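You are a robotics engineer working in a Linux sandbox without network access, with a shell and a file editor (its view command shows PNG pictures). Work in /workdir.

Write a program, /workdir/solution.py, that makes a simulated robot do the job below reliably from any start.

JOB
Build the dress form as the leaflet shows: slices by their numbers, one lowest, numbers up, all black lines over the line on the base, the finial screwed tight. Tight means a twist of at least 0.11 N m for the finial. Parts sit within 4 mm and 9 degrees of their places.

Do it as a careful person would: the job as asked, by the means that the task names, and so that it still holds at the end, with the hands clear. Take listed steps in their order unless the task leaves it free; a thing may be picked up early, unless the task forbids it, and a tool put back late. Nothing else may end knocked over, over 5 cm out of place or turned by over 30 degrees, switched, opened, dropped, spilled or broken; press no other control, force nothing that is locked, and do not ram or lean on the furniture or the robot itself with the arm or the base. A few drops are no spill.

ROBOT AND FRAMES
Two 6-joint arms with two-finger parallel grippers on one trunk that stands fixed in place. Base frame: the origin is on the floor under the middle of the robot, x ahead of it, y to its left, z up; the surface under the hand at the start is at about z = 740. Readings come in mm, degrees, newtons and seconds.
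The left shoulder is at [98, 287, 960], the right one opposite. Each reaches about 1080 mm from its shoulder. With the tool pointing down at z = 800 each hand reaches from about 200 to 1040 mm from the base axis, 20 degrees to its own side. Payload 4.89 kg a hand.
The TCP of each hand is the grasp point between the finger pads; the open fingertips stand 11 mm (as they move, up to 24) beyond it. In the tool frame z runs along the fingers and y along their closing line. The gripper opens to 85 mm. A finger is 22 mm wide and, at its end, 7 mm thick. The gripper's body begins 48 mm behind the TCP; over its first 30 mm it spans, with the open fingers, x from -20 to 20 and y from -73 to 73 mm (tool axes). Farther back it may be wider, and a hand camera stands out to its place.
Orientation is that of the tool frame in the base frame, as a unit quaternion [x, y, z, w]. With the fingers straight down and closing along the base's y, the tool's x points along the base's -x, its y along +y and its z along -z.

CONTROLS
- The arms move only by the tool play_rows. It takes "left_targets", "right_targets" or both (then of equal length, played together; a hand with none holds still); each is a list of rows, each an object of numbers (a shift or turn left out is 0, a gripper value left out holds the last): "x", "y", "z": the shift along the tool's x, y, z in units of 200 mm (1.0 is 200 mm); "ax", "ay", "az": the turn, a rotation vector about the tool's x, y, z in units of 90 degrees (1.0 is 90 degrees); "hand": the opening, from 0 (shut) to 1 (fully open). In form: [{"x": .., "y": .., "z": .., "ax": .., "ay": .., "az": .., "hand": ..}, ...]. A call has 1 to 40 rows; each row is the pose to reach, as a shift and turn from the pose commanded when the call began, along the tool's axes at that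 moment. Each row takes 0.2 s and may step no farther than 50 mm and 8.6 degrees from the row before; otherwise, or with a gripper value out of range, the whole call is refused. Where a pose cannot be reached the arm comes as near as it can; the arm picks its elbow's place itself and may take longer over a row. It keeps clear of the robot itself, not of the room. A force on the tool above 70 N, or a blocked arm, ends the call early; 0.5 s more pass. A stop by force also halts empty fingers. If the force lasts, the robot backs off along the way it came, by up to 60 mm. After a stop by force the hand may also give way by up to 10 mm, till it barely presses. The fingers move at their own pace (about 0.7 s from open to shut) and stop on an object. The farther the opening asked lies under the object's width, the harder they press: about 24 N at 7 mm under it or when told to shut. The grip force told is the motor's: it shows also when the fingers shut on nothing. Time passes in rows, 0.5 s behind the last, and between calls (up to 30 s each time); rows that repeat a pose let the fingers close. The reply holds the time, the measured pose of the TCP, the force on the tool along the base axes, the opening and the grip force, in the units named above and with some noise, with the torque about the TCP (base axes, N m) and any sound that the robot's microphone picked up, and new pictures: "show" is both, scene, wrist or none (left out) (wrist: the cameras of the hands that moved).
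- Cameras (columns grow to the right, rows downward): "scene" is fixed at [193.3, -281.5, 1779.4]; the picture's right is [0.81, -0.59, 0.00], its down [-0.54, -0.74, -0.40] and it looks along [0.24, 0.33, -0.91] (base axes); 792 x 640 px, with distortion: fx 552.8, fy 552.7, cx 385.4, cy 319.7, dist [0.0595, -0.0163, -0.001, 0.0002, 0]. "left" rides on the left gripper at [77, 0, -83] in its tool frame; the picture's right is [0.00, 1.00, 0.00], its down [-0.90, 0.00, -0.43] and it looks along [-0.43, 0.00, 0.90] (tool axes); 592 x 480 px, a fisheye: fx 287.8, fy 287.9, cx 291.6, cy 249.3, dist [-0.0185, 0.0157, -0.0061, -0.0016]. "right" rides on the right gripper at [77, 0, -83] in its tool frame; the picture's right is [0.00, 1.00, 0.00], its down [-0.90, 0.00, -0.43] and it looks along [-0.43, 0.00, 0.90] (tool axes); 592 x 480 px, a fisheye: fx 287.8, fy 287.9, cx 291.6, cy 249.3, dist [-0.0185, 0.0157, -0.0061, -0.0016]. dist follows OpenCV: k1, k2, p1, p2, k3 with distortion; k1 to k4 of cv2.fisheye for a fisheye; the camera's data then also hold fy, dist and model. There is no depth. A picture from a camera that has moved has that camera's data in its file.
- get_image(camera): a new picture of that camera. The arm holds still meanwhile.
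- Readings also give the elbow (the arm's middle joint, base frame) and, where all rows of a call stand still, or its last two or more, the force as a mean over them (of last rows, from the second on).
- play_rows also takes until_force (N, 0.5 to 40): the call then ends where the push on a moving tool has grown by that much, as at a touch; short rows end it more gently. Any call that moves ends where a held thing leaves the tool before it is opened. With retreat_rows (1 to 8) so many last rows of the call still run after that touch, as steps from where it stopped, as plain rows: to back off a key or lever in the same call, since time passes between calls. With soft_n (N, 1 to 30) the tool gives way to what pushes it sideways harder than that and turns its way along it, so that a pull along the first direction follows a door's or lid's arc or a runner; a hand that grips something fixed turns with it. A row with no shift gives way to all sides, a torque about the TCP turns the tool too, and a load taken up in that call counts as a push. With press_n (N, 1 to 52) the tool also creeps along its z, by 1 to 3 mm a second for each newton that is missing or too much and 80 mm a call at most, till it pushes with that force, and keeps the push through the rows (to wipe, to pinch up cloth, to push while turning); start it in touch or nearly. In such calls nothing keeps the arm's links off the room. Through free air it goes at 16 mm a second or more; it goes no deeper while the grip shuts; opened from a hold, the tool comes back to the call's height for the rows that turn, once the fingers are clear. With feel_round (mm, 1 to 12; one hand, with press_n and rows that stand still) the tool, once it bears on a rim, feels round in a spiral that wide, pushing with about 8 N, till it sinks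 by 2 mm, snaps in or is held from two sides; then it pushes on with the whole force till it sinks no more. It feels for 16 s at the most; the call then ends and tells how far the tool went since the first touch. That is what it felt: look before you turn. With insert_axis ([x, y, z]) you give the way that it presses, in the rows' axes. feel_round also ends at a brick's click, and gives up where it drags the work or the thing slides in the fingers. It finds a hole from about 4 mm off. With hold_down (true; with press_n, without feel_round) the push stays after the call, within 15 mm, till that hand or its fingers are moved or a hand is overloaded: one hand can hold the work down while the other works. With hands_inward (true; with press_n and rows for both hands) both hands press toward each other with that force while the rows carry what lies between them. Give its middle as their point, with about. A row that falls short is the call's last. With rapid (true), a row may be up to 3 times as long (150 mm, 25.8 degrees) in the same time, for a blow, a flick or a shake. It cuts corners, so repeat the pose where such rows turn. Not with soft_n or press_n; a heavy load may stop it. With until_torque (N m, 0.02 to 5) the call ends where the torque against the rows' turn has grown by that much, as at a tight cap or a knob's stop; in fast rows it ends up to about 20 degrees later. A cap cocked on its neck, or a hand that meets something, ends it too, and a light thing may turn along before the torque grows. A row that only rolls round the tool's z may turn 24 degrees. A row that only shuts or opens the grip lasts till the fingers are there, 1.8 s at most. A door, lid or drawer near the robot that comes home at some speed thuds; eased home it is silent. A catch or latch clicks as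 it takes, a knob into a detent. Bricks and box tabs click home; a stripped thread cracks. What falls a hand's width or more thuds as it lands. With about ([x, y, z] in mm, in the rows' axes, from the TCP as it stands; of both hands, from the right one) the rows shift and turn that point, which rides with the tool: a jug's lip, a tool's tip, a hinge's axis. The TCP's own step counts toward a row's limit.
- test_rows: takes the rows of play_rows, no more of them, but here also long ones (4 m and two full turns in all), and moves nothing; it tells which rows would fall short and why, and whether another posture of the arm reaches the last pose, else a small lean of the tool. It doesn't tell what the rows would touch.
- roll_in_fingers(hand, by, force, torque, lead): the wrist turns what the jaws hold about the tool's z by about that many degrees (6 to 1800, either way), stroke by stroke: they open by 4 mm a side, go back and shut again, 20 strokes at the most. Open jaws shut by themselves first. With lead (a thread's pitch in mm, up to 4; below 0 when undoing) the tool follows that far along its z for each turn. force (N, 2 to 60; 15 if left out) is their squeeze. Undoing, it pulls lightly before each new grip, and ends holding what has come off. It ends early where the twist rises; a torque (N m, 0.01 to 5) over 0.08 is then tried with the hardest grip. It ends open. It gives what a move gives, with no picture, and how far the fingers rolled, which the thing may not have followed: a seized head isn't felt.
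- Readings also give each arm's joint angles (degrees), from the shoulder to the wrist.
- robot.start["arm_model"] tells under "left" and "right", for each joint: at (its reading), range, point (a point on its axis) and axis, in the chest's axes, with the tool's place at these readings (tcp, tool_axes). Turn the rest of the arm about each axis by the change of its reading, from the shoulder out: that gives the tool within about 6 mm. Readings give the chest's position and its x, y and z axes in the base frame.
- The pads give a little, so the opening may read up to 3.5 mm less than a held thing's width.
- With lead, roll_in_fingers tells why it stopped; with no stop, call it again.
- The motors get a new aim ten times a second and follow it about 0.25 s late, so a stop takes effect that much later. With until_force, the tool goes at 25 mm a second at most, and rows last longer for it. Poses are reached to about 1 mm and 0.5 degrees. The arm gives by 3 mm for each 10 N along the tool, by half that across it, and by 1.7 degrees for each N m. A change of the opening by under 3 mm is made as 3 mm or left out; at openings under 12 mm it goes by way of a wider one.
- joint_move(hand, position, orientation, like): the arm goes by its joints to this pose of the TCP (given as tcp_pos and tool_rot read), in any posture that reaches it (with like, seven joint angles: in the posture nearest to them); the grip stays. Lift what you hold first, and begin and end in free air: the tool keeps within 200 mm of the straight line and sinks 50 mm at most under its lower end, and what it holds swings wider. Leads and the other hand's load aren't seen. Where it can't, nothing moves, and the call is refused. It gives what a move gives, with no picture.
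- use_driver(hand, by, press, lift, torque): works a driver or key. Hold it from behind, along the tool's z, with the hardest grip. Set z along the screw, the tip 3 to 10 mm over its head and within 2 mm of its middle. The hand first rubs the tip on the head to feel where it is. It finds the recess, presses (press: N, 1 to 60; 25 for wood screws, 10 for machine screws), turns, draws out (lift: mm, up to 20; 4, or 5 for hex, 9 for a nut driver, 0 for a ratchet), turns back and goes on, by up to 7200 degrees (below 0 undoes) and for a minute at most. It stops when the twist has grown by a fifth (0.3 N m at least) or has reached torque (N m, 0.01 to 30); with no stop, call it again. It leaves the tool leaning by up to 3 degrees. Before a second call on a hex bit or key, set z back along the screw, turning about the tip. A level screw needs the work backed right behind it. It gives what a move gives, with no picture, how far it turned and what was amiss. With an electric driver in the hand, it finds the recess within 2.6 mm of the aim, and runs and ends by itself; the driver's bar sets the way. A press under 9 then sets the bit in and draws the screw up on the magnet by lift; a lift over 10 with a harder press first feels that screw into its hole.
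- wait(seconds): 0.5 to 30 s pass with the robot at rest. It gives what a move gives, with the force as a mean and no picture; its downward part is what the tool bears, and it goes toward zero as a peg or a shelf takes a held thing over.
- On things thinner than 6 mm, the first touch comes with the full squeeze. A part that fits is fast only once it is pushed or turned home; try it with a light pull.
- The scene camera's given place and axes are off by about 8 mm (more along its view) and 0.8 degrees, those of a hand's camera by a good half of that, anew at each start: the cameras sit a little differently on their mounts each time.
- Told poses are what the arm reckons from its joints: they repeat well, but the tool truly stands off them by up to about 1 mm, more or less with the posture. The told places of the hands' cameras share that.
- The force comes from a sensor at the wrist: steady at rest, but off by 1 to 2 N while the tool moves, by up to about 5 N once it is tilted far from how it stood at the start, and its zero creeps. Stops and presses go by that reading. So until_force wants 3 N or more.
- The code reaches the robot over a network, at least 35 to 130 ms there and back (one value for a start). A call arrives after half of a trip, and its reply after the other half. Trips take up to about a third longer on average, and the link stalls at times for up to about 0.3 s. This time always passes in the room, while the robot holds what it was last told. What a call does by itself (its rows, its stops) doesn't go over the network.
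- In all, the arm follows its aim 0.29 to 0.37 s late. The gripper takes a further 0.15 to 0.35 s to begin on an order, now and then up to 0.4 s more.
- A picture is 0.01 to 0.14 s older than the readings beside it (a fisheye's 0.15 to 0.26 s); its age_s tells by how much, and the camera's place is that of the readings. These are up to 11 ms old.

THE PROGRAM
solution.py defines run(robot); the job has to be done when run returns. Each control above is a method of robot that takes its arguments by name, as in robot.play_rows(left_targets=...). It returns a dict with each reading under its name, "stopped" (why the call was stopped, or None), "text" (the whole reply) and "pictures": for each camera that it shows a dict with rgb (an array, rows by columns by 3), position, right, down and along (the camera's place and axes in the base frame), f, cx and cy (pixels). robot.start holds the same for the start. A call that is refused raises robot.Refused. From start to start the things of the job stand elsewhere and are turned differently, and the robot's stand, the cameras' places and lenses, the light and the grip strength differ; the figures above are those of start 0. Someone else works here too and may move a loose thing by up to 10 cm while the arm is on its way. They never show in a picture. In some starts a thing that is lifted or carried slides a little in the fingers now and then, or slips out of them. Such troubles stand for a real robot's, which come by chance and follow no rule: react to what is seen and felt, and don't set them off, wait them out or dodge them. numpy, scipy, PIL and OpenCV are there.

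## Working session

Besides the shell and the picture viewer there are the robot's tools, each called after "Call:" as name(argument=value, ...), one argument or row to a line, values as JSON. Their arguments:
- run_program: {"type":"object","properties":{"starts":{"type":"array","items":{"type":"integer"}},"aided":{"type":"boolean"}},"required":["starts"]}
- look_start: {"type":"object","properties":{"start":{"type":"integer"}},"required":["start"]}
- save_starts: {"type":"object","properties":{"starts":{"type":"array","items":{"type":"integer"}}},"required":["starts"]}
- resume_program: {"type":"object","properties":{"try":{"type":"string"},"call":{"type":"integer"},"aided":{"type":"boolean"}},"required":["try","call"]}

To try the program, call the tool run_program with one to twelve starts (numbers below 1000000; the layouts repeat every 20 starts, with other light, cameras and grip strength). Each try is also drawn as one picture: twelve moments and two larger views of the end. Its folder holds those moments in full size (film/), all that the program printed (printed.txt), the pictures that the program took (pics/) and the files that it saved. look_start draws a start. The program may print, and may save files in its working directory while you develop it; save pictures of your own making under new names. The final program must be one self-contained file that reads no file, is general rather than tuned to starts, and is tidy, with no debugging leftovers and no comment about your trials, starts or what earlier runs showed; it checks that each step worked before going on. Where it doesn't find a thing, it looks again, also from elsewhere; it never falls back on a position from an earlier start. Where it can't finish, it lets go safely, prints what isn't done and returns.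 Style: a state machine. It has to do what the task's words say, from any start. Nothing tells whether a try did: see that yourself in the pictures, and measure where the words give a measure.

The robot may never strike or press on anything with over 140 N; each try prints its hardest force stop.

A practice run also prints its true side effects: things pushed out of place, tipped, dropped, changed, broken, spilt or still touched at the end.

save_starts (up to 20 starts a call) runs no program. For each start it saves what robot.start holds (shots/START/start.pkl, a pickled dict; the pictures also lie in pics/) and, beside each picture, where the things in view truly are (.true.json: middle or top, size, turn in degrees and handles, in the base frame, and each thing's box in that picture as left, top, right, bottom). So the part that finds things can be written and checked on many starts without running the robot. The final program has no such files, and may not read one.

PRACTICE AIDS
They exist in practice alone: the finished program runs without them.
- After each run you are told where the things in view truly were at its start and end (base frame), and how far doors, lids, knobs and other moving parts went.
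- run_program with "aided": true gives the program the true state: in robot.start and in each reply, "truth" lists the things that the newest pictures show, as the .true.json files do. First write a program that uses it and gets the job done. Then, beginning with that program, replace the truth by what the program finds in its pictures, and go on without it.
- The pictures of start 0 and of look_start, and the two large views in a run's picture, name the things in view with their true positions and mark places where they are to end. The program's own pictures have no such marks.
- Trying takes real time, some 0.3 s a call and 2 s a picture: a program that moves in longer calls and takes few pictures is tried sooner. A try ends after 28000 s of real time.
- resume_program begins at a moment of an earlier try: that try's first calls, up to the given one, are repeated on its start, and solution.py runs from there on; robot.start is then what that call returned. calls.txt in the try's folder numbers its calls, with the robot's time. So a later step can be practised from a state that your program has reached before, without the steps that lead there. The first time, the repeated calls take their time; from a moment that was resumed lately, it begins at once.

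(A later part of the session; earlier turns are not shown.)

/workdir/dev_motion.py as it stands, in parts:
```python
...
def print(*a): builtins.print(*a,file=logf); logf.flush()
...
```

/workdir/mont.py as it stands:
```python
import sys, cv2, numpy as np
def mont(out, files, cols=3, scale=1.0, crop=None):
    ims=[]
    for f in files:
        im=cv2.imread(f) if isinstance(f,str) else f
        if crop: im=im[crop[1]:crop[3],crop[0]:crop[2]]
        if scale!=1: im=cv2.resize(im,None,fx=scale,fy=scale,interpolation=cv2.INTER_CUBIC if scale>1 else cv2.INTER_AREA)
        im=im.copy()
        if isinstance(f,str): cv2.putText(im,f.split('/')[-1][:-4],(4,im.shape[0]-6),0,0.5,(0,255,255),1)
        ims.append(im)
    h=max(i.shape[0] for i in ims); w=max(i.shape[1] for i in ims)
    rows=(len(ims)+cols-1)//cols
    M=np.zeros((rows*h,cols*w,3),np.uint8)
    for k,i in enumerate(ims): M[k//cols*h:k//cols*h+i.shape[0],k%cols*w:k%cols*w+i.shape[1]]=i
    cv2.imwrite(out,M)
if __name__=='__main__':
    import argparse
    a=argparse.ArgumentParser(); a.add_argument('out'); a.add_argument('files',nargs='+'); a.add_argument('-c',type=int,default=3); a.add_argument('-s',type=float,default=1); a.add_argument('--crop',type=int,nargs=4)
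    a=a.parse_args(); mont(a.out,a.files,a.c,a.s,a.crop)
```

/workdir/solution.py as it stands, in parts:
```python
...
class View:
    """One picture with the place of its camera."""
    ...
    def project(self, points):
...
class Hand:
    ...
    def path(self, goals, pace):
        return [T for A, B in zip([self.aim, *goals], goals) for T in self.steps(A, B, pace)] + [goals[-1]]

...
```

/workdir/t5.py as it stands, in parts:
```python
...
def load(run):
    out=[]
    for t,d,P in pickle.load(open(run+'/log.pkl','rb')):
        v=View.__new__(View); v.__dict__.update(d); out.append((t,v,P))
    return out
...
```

View /workdir/tmp/end_a_033.png

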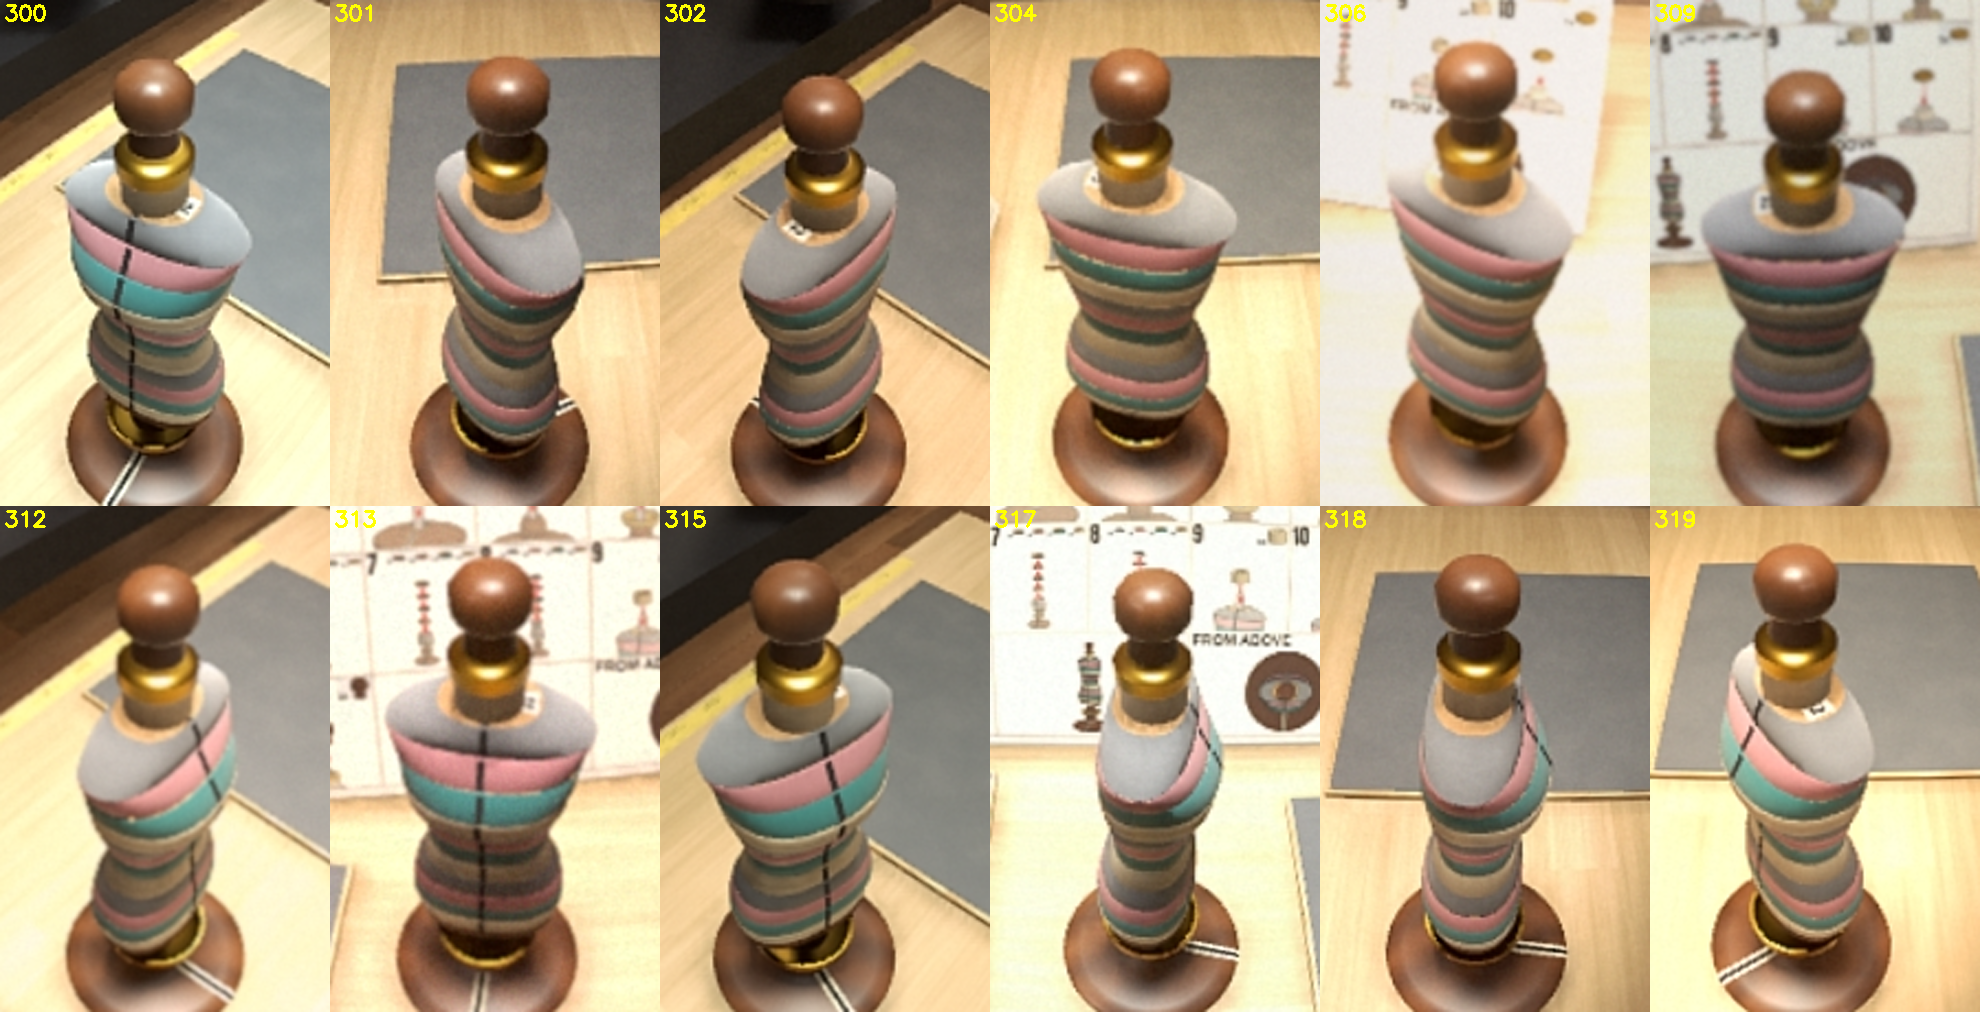

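View /workdir/tmp/end_c_033.png

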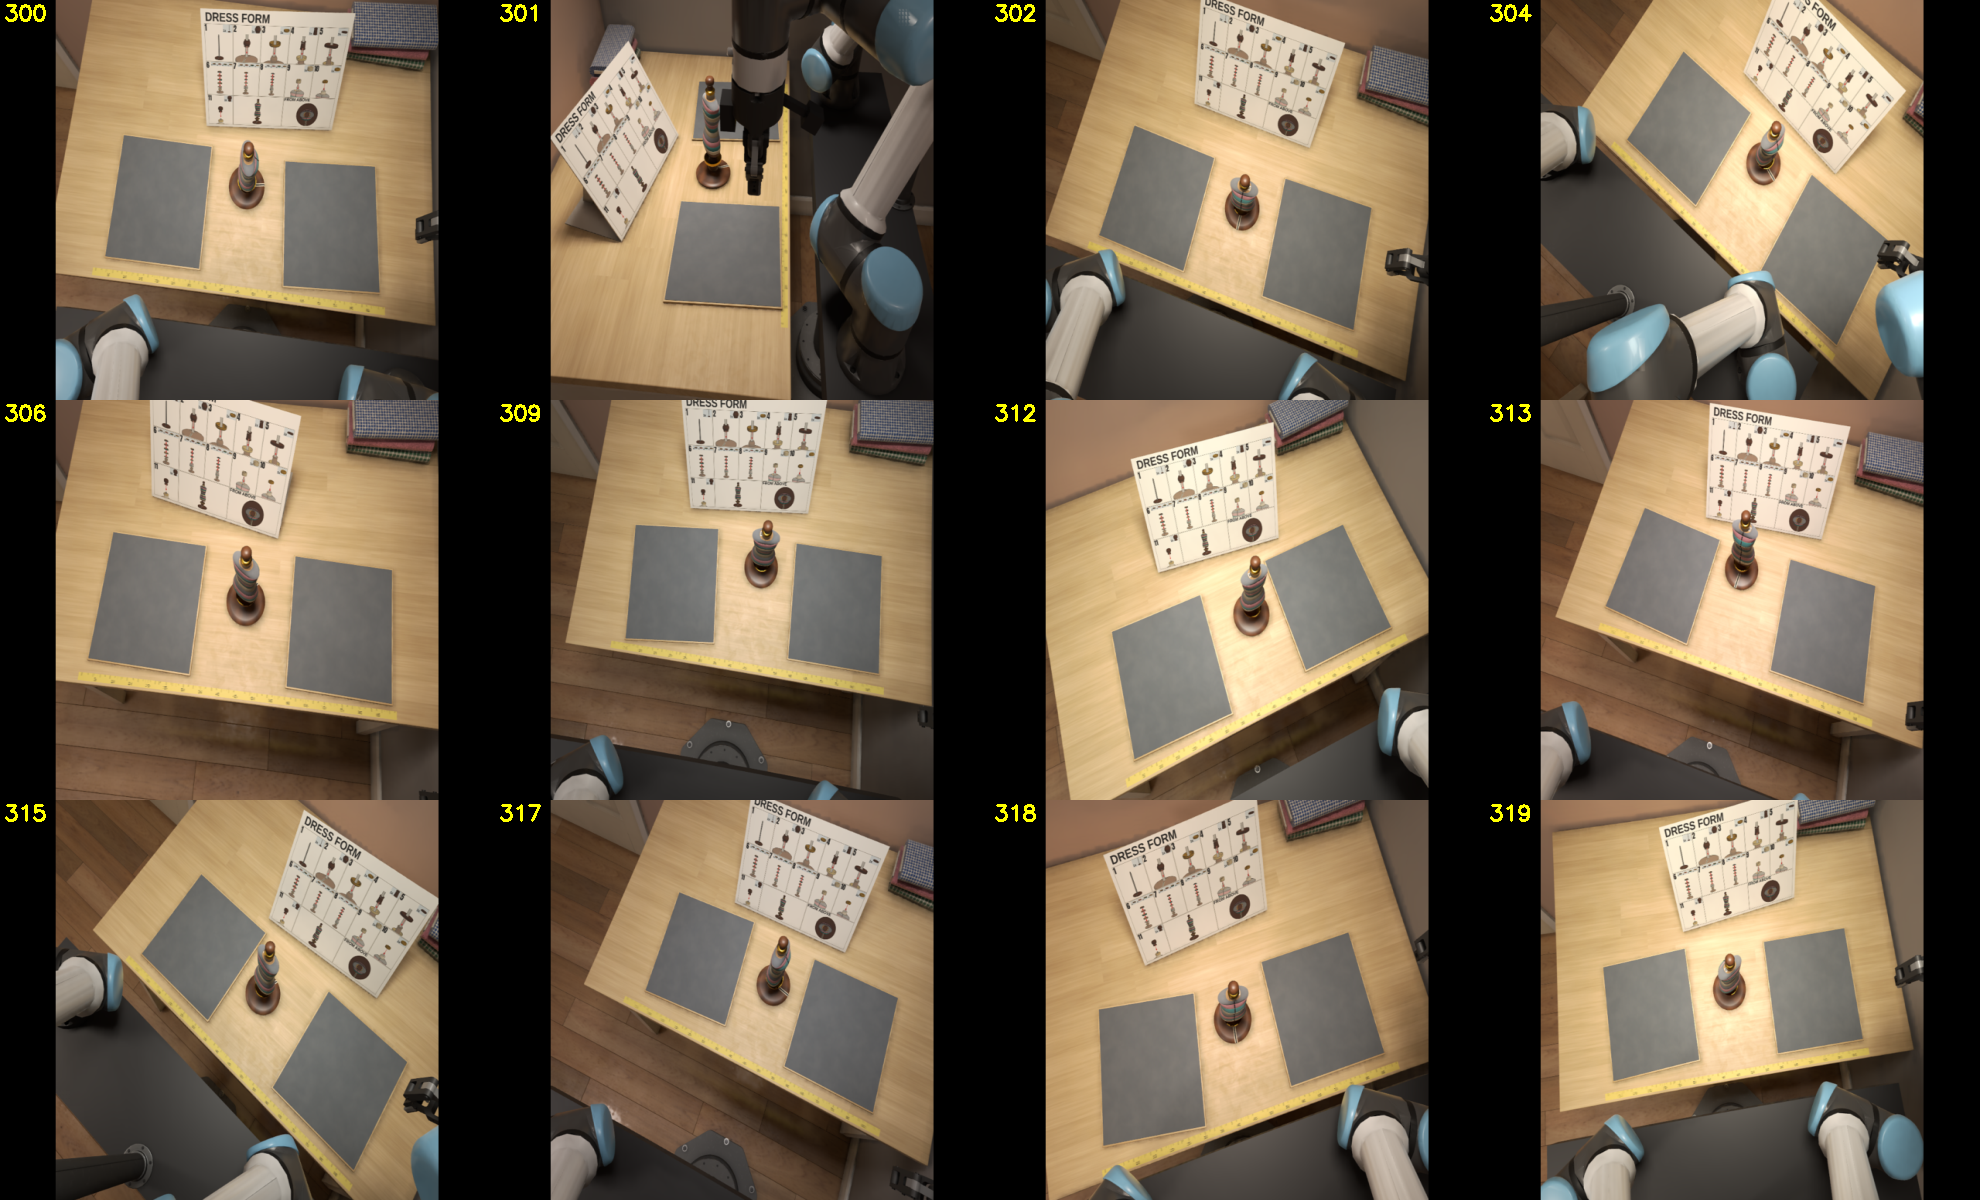

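```bash
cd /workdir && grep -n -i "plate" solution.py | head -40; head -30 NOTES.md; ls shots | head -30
```

```text
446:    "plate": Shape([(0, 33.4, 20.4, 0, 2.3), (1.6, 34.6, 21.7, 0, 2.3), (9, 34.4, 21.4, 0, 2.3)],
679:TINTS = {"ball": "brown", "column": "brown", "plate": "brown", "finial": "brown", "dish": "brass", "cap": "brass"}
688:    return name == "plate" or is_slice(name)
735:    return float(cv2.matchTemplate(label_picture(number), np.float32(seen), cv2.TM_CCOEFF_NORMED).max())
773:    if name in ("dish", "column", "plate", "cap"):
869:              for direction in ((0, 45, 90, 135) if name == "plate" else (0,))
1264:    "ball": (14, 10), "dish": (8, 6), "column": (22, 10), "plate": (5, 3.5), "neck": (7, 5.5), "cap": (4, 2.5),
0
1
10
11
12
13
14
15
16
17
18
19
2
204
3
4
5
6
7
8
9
```

```bash
cd /workdir && sed -n 1,140p solution.py
```

```text
"""Build the dress form: thread its parts on the base's rod in the leaflet's order and screw the finial tight.

The hand cameras survey the table and fit a model of each part to its outline. A state machine (Job) then takes the
parts one by one, stands upright what lies badly, threads it by sight and touch, and checks that it sits. A part that
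has been moved or has slipped out of the fingers is looked for again. Lengths are in mm and angles in degrees; a pose
is a 4 x 4 matrix, in the robot's base frame unless said otherwise.
"""

from collections import Counter, namedtuple
from contextlib import suppress
from functools import cached_property, lru_cache, partial
from itertools import combinations, islice, product, takewhile

import cv2
import numpy as np
from scipy.spatial.distance import cdist
from scipy.spatial.transform import Rotation

# ----------------------------------------------------------------------------- geometry

UP = np.array([0.0, 0.0, 1.0])


def unit(v):
    v = np.asarray(v, float)
    return v / np.maximum(np.linalg.norm(v, axis=-1, keepdims=True), 1e-12)


def heading(degrees):
    """The level unit vector that points this way."""
    return np.array([np.cos(np.radians(degrees)), np.sin(np.radians(degrees)), 0.0])


def azimuth(v):
    return float(np.degrees(np.arctan2(v[1], v[0])))


def angle_between(a, b):
    return float(np.degrees(np.arccos(np.clip(unit(a) @ unit(b), -1, 1))))


def wrapped(degrees, period=360.0):
    return (degrees + period / 2) % period - period / 2


def turn(axis, degrees):
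    return Rotation.from_rotvec(unit(axis) * np.radians(degrees)).as_matrix()


def swing(a, b):
    """The shortest rotation that takes direction a to direction b."""
    axis = np.cross(a, b)
    if np.linalg.norm(axis) < 1e-9:
        axis = np.cross(a, [0.6, 0.8, 0.0])
    return turn(axis, angle_between(a, b))


def pose(position=(0, 0, 0), rotation=None):
    T = np.eye(4)
    T[:3, 3] = position
    if rotation is not None:
        T[:3, :3] = rotation
    return T


def inverse(T):
    return pose(-T[:3, :3].T @ T[:3, 3], T[:3, :3].T)


def apply(T, points):
    return np.asarray(points, float) @ T[:3, :3].T + T[:3, 3]


def shifted(T, shift):
    return pose(T[:3, 3] + shift, T[:3, :3])


def nudge(v):
    """A small motion: three shifts (mm) and a rotation vector (degrees)."""
    return pose(v[:3], Rotation.from_rotvec(v[3:], degrees=True).as_matrix())


def gap(A, B):
    """Distance (mm) and angle (degrees) between two poses."""
    cosine = (np.trace(A[:3, :3].T @ B[:3, :3]) - 1) / 2
    return float(np.linalg.norm(A[:3, 3] - B[:3, 3])), float(np.degrees(np.arccos(np.clip(cosine, -1, 1))))


def tool_axes(toward, lean):
    """Fingers leaning from straight down toward an azimuth, jaws level, the camera on the upper side."""
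    ahead, a = heading(toward), np.radians(lean)
    z = ahead * np.sin(a) - UP * np.cos(a)
    x = ahead * np.cos(a) + UP * np.sin(a)
    return np.column_stack([x, np.cross(z, x), z])


# ----------------------------------------------------------------------------- cameras

class View:
    """One picture with the place of its camera."""

    def __init__(self, picture):
        self.rgb = np.ascontiguousarray(picture["rgb"], np.uint8)
        self.told = pose(picture["position"], Rotation.from_matrix(
            np.column_stack([picture["right"], picture["down"], picture["along"]])).as_matrix())
        self.T = self.told
        self.focal = np.array([picture["f"], picture.get("fy", picture["f"])])
        self.centre = np.array([picture["cx"], picture["cy"]])
        self.dist = np.array(picture.get("dist", np.zeros(5)), float)
        self.fisheye = picture.get("model") == "fisheye"
        self.hidden = np.zeros(self.rgb.shape[:2], np.uint8)

    @property
    def eye(self):
        return self.T[:3, 3]

    @cached_property
    def tones(self):
        """Logarithmic colours: a shadow shifts the three channels alike."""
        return np.log(cv2.GaussianBlur(self.rgb.astype(np.float32), (0, 0), 0.6) + 12)

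    def project(self, points):
        local = (points - self.eye) @ self.T[:3, :3]
        x, y, z = local[..., 0], local[..., 1], local[..., 2]
        d = self.dist
        if self.fisheye:
            r = np.hypot(x, y) + 1e-9
            a = np.minimum(np.arctan2(r, z), 1.4)
            a2 = a * a
            scale = a * (1 + a2 * (d[0] + a2 * (d[1] + a2 * (d[2] + a2 * d[3])))) / r
            u, v = x * scale, y * scale
        else:
            x, y = x / np.maximum(z, 1e-3), y / np.maximum(z, 1e-3)
            r2 = np.minimum(x * x + y * y, 2.0)
            scale = 1 + r2 * (d[0] + r2 * (d[1] + r2 * d[4]))
            u = x * scale + 2 * d[2] * x * y + d[3] * (r2 + 2 * x * x)
            v = y * scale + d[2] * (r2 + 2 * y * y) + 2 * d[3] * x * y
        return np.stack([u, v], -1) * self.focal + self.centre

    def rays(self, pixels):
```

```bash
cd /workdir && sed -n 385,470p solution.py; sed -n 675,790p solution.py; grep -n "is_keyed\|keyed\|slotted" solution.py
```

```text
    stiffness, moved = frame / np.square(spread) @ frame.T, np.zeros(6)
    for reach in reaches:
        rows = np.concatenate([trace(shape, T, view, reach) for view in views] + [np.zeros((0, 10))])
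        centre = apply(T, pivot)
        offset, clarity, pixel, length = rows[:, 6:].T
        slopes = np.column_stack([rows[:, 3:6], np.cross(rows[:, :3] - centre, rows[:, 3:6]) * np.pi / 180])
        v = np.zeros(6)
        for tolerance in (reach, reach / 2, reach / 4, reach / 4):
            weight = clarity ** 2 * np.minimum(length, 8) / (4 * pixel) ** 2
            weight = weight / (1 + ((offset - slopes @ v) / (tolerance + 0.5 * pixel)) ** 2) ** 2
            v = np.linalg.solve(slopes.T @ (weight[:, None] * slopes) + stiffness,
                                slopes.T @ (weight * offset) - stiffness @ moved)
        moved += v
        T = pose(centre) @ nudge(v) @ pose(-centre) @ T
    return T, support(np.concatenate([trace(shape, T, view, 1) for view in views] + [np.zeros((0, 10))]))


def best(fits):
    """The (pose, support) pair with the most support."""
    return max(fits, key=lambda result: result[1])


# ----------------------------------------------------------------------------- the kit (mm)

SLOT_LENGTH, SLOT_WIDTH, BORE = 12.6, 6.6, 14.0
SLICE_HEIGHT, SQUARENESS, DISH_FLOOR = 11.92, 2.29, 3.0
BODY_SECTIONS = [  # half length, half width and shift of the body between one slice and the next
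    (35.3, 22.6, 1.2), (37.5, 24.9, 2.1), (36.5, 24.3, 2.0), (34.0, 22.35, 1.05), (29.5, 19.55, 0.0),
    (25.8, 17.5, -0.7), (26.7, 17.8, -0.6), (29.3, 19.9, -0.85), (31.75, 23.9, -3.4), (33.5, 24.9, -3.6),
    (35.0, 21.8, -1.0), (38.7, 17.75, 0.5), (18.7, 14.0, 0.5)]
BASE_TOP, ROD_SHOULDER, ROD_TOP, PITCH = 20.0, 257.0, 269.8, 1.0


def label_box(number):
    return (6.7, 17.0, -5.0, 5.0) if number == 12 else (6.75, 24.0, -7.55, 7.55)


def slot_marks(height, shade, sides=(0, 1, 2, 3), chamfer=0.0):
    x, y = SLOT_LENGTH / 2 + chamfer, SLOT_WIDTH / 2 + chamfer
    box = (-x, x, -y, y)
    return box_mark(*box, height, shade, sides) + box_mark(*box, 0, 0, facing=-1)


def bore_marks(height):
    return circle_mark(BORE / 2, height) + circle_mark(BORE / 2, 0, -1)


def slice_shape(number):
    lower, upper = BODY_SECTIONS[number - 1:number + 1]
    marks = (slot_marks(SLICE_HEIGHT, -1, (0, 2, 3)) + box_mark(*label_box(number), SLICE_HEIGHT, 1)
             + box_mark(-1.33, 1.33, upper[2] - upper[1], -5.1, SLICE_HEIGHT, -1, (1, 2, 3)))
    return Shape([(0, *lower, SQUARENESS), (SLICE_HEIGHT, *upper, SQUARENESS)], marks)


SHAPES = {
    "ball": Shape([(0, 12.8), (3, 12.6), (7, 15.2), (10.5, 16.6), (14, 17.3), (17.5, 16.7), (21, 15.4), (25.2, 13.0),
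                   (28, 12.8)], bore_marks(28)),
    "dish": Shape([(0, 14), (3.9, 27.9), (12, 28.4)],
                  circle_mark(26.4, 12) + circle_mark(BORE / 2, DISH_FLOOR) + circle_mark(BORE / 2, 0, -1)),
    "column": Shape([(0, 13.9), (2.7, 13.9), (4.7, 12.8), (17.5, 11.6), (29.2, 10.7), (31.2, 12.5), (35, 12.5)],
                    bore_marks(35)),
    "plate": Shape([(0, 33.4, 20.4, 0, 2.3), (1.6, 34.6, 21.7, 0, 2.3), (9, 34.4, 21.4, 0, 2.3)],
                   slot_marks(9, -1, chamfer=0.5)),
    **{f"slice {number}": slice_shape(number) for number in range(1, 13)},
    "neck": Shape([(0, 12.4), (13.5, 12.4)], bore_marks(13.5)),
    "cap": Shape([(0, 13.1), (7.2, 13.9), (9, 7.2)], bore_marks(9)),
    "finial": Shape([(0, 8.7), (8.5, 8.4)] + [(18.5 + 13.3 * np.sin(a), 13.3 * np.cos(a))
                                              for a in np.radians(np.arange(-37.5, 85, 15))]),
}
BASE = Shape([(0, 57.6), (8.7, 57.6), (12.1, 53.4), (16, 30), (18, 8)])
ROD = Shape([(0, 6.7), (ROD_TOP, 6.7)])


def rod_end(lowest):
    """The rod above a height: a flat bar that tapers to the threaded stud."""
    bar = [(lowest, 6, 2.9, 0, 30), (ROD_SHOULDER, 6, 2.9, 0, 30), (261.8, 3, 2.8, 0, 30)]
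    stud = [(261.9, 2.95), (ROD_TOP - 0.7, 2.95), (ROD_TOP, 2.5)]
    return Shape(bar + stud if lowest < ROD_SHOULDER else stud)


# ----------------------------------------------------------------------------- the table from above

def best_views(views, point, count):
    """The pictures that show a place from nearest and most steeply."""
    around = point + np.array([[0, 0, 0], [15, 0, 0], [-15, 0, 0], [0, 15, 0], [0, -15, 0]])
    seeing = [view for view in views if view.sees(view.project(around)).all()]

# ----------------------------------------------------------------------------- finding parts

LEVEL = (8, 8, 0.01, 0.01, 0.01, 8)  # the spread of a fit in which a thing stays level and at its height
TINTS = {"ball": "brown", "column": "brown", "plate": "brown", "finial": "brown", "dish": "brass", "cap": "brass"}
ON_SIDE = {"ball": 72, "column": 90, "neck": 90, "cap": 84, "finial": 77}  # the tilt of a part that lies on its side


def is_slice(name):
    return name.startswith("slice")


def is_keyed(name):
    return name == "plate" or is_slice(name)


def tilt(T):
    return angle_between(T[:3, 2], UP)


def is_level(T):
    return tilt(T) < 0.1


STROKES = {  # the digits' pen strokes in tenths of a millimetre, as x y pairs
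    "0": [(0, 52, -22, 40, -31, 0, -22, -40, 0, -52, 22, -40, 31, 0, 22, 40, 0, 52)],
    "1": [(-30, 31, 5, 53, 5, -51), (-30, -51, 36, -51)],
    "2": [(-29, 32, -20, 48, 0, 53, 20, 47, 29, 28, 20, 6, -15, -23, -31, -51, 33, -51)],
    "3": [(-29, 34, -18, 49, 2, 53, 22, 46, 28, 28, 18, 9, -5, 3, 20, -4, 31, -25, 22, -45, 0, -51, -21, -46,
           -31, -32)],
    "4": [(21, -52, 21, 53, 12, 53, -38, -20, -38, -26, 40, -26)],
    "5": [(28, 51, -25, 51, -29, 0, 0, 11, 23, 4, 33, -20, 24, -44, 0, -52, -21, -47, -31, -34)],
    "6": [(25, 39, 15, 50, 0, 52, -21, 40, -30, 0, -22, -39, 0, -50, 22, -42, 30, -20, 22, 1, 3, 8, -26, -7)],
    "7": [(-32, 51, 32, 51, 2, 0, -12, -52)],
    "8": [(0, 3, -22, 11, -28, 30, -19, 48, 0, 53, 19, 48, 28, 30, 22, 11, -23, -6, -31, -26, -22, -46, 0, -52, 22, -46,
           31, -26, 23, -6, 0, 3)],
    "9": [(-25, -39, -15, -50, 0, -52, 21, -40, 30, 0, 22, 39, 0, 50, -22, 42, -30, 20, -22, -1, -3, -8, 26, 7)],
    ".": [(0, -43, 0, -47)],
}


@lru_cache(maxsize=None)
def label_picture(number):
    """A number as it stands on its label, in cells of half a millimetre."""
    text = f"{number}." if number in (6, 9) else str(number)
    size, places = (0.73, (-35, 35)) if number > 9 else (1.0, (-23, 47) if "." in text else (0,))
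    ink = np.zeros((160, 180), np.uint8)
    for sign, place in zip(text, places):
        lines = [np.int32(np.reshape(stroke, (-1, 2)) * [size, -size] + [90 + place, 80]) for stroke in STROKES[sign]]
        cv2.polylines(ink, lines, False, 255, int(21 * size))
    return -cv2.GaussianBlur(cv2.resize(np.float32(ink), (36, 32), interpolation=cv2.INTER_AREA), (0, 0), 1.1)


def read_label(number, T, views):
    """How well the label of a slice at this pose shows the number (a correlation)."""
    x0, x1, y0, y1 = label_box(number)
    scale = (x1 - x0) / 17.25
    xs, ys = (x0 + x1) / 2 + (np.arange(32) - 15.5) * scale / 2, (13.5 - np.arange(28)) * scale / 2
    cells = apply(T, np.stack(np.broadcast_arrays(xs[None], ys[:, None], SLICE_HEIGHT), -1))
    seen = sum(np.exp(view.plan(cells)[0].mean(2)) for view in views)
    return float(cv2.matchTemplate(label_picture(number), np.float32(seen), cv2.TM_CCOEFF_NORMED).max())


def shows_number(name, T, view):
    """Whether a slice's own number is the one that reads best on its label."""
    readings = {f"slice {number}": read_label(number, T, [view]) for number in range(1, 13)}
    return readings[name] > max(0.5, max(readings.values()) - 0.03)


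def find_slices(plan, views, room, known):
    """Likely (score, name, pose) of each slice whose label shows in the plan."""
    pin = [(SLICE_HEIGHT - 0.1, 0.1), (SLICE_HEIGHT, 0.1)]
    faces = [Shape(pin, SHAPES[name].marks) for name in ("slice 1", "slice 12")]  # the marks without an outline
    choices = []
    tops = plan.matches([partial(top_pattern, 1), partial(top_pattern, 12)], 44, 0.3)
    for top in [top for top in tops if room.holds(top[:3, 3])][:26]:
        near = best_views(views, top[:3, 3], 4)
        guesses = [shifted(T, (top[:3, 3] - apply(T, SLICE_HEIGHT * UP)) * (1, 1, 0))
                   for T in Heap(room, top[:3, 3], known).rests(SHAPES["slice 4"], top)]
        T, quality = best(fit(face, T, near, (3.5, 2, 1, 1), (5, 5, 5, 8, 8, 8)) for face, T in product(faces, guesses))
        if quality < 0.2:
            continue
        readings = {number: read_label(number, T, near[:2]) for number in range(1, 13)}
        for number in sorted(readings, key=readings.get)[-3:]:
            if readings[number] > max(0.5, max(readings.values()) - 0.12):
                placed, quality = fit(SHAPES[f"slice {number}"], T, near, (2, 1, 1))
                if quality > 0.25:
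                    choices.append((read_label(number, placed, near[:2]) + quality, f"slice {number}", placed))
    return choices


def ways_to_lie(name, direction):
    """Rotations in which a part may lie, each with a handicap for being unusual."""
    over = turn([1, 0, 0], 180)
    yaws = range(0, 360, 30)
    if is_slice(name):
        return [(turn(UP, yaw) @ over, 0.05) for yaw in yaws]
    ways = [(turn(UP, direction), 0.0)]
    if name in ("dish", "column", "plate", "cap"):
        ways.append((turn(UP, direction) @ over, 0.08))
    if name in ON_SIDE:
        ways += [(turn(heading(yaw), ON_SIDE[name]), 0.08 if name == "cap" else 0.03)
                 for yaw in yaws[:6 if name == "neck" else 12]]
    return ways


def fit_anyhow(name, spot, direction, views, heap):
    """The pose and score of a part near a spot, however it lies."""
    shape = SHAPES[name]
    tries = [(*fit(shape, T, views[:3], (6, 3), (8, 8, 1, 4, 4, 10)), handicap)
             for R, handicap in ways_to_lie(name, direction)
             for T in heap.rests(shape, pose(spot - R @ shape.middle, R))]
    tries = [(*refit(name, T, views, heap.room), handicap)
             for T, _, handicap in sorted(tries, key=lambda entry: entry[2] - entry[1])[:4]]
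    return best((T, quality - handicap - 0.04 * max(0, heap.misfit(shape, T) - 2)) for T, quality, handicap in tries)

687:def is_keyed(name):
1274:    return bool(is_keyed(name) and abs(hold[1, 0]) > 0.7)
1314:    return (0, 180) if is_keyed(name) else range(0, 360, 20)
1429:        yaws = (0,) if is_slice(name) else (0, 180) if is_keyed(name) else range(0, 360, 20)
1447:                rated = self.rated_seats(hand, name, hold) if is_keyed(name) else [(30, None)]
1462:        directions = (0, 90, 180, 270) if is_keyed(name) else azimuth(down) + np.array(turns_of(name))
```

```bash
cd /workdir && python3 - <<'EOF'
import json,glob
for s in (0,17,19):
    f=glob.glob(f'shots/{s}/pics/*scene*.true.json')[0]
    d=json.load(open(f))
    things=d if isinstance(d,list) else d.get('things',d)
    for t in things:
        if 'plate' in str(t) or 'base' in str(t.get('name','')) : print(s,t)
EOF
ls runs/003_start0 runs/003_start0/pics 2>/dev/null | head -40; ls *.png tmp/*leaf* 2>/dev/null | head -40
```

```text
0 {'name': 'dress form base', 'centre': [508.0, 43.0, 875.0], 'size': [116.0, 116.0, 270.0], 'yaw': 11.0, 'tilt': 0, 'foot_top_z': [740.0, 1010.0], 'box': [387, 261, 445, 357]}
0 {'name': 'hip plate', 'centre': [492.0, -144.0, 752.0], 'size': [70.0, 44.0, 9.0], 'yaw': 82.0, 'tilt': 0, 'foot_top_z': [748.0, 757.0], 'box': [454, 389, 485, 425]}
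17 {'name': 'dress form base', 'centre': [679.0, -19.0, 875.0], 'size': [116.0, 116.0, 270.0], 'yaw': -9.0, 'tilt': 0, 'foot_top_z': [740.0, 1010.0], 'box': [381, 246, 448, 328]}
17 {'name': 'hip plate', 'centre': [711.0, -383.0, 752.0], 'size': [70.0, 44.0, 9.0], 'yaw': 11.0, 'tilt': 0, 'foot_top_z': [748.0, 757.0], 'box': [616, 271, 646, 311]}
19 {'name': 'dress form base', 'centre': [479.0, -56.0, 875.0], 'size': [116.0, 116.0, 270.0], 'yaw': 120.0, 'tilt': 0, 'foot_top_z': [740.0, 1010.0], 'box': [292, 273, 359, 365]}
19 {'name': 'hip plate', 'centre': [469.0, -464.0, 752.0], 'size': [70.0, 44.0, 9.0], 'yaw': 85.0, 'tilt': 0, 'foot_top_z': [748.0, 757.0], 'box': [494, 189, 531, 219]}
runs/003_start0:
calls.txt
film.png
printed.txt
solution.py
```

```bash
cd /workdir && cat > tmp/plate_look.py <<'EOF'
import sys, glob, json, cv2, numpy as np
sys.path.insert(0,'/workdir')
import solution as S
from mont import mont
def views(d):
    out=[]
    for p in sorted(glob.glob(d+'/pics/*.png'), key=lambda p:int(p.split('/')[-1].split('_')[0])):
        try: j=json.load(open(p[:-4]+'.json'))
        except Exception: continue
        j['rgb']=cv2.imread(p)[:,:,::-1]; out.append((p,S.View(j)))
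    return out
ims=[]
for s,P in ((317,(711,-383,757)),(319,(469,-464,757)),(300,(492,-144,757))):
    vs=views(f'runs/033_start{s}')[:70]
    P=np.array(P,float)
    c=[(np.linalg.norm(v.eye-P),p,v) for p,v in vs if 'scene' not in p]
    c.sort(key=lambda e:e[0])
    for dist,p,v in c[:3]:
        u=v.project(P); r=int(55*288/dist)
        im=cv2.getRectSubPix(cv2.imread(p),(2*r,2*r),tuple(map(float,u)))
        im=cv2.resize(im,(400,400),interpolation=cv2.INTER_CUBIC); cv2.putText(im,f'{s} {p.split("/")[-1]}',(4,20),0,0.6,(0,255,255),2); ims.append(im)
mont('tmp/plate_look.png',ims,3)
EOF
python3 tmp/plate_look.py; ls tmp | grep -i -E "leaf|sheet" | head
```

```text
(no output)
```

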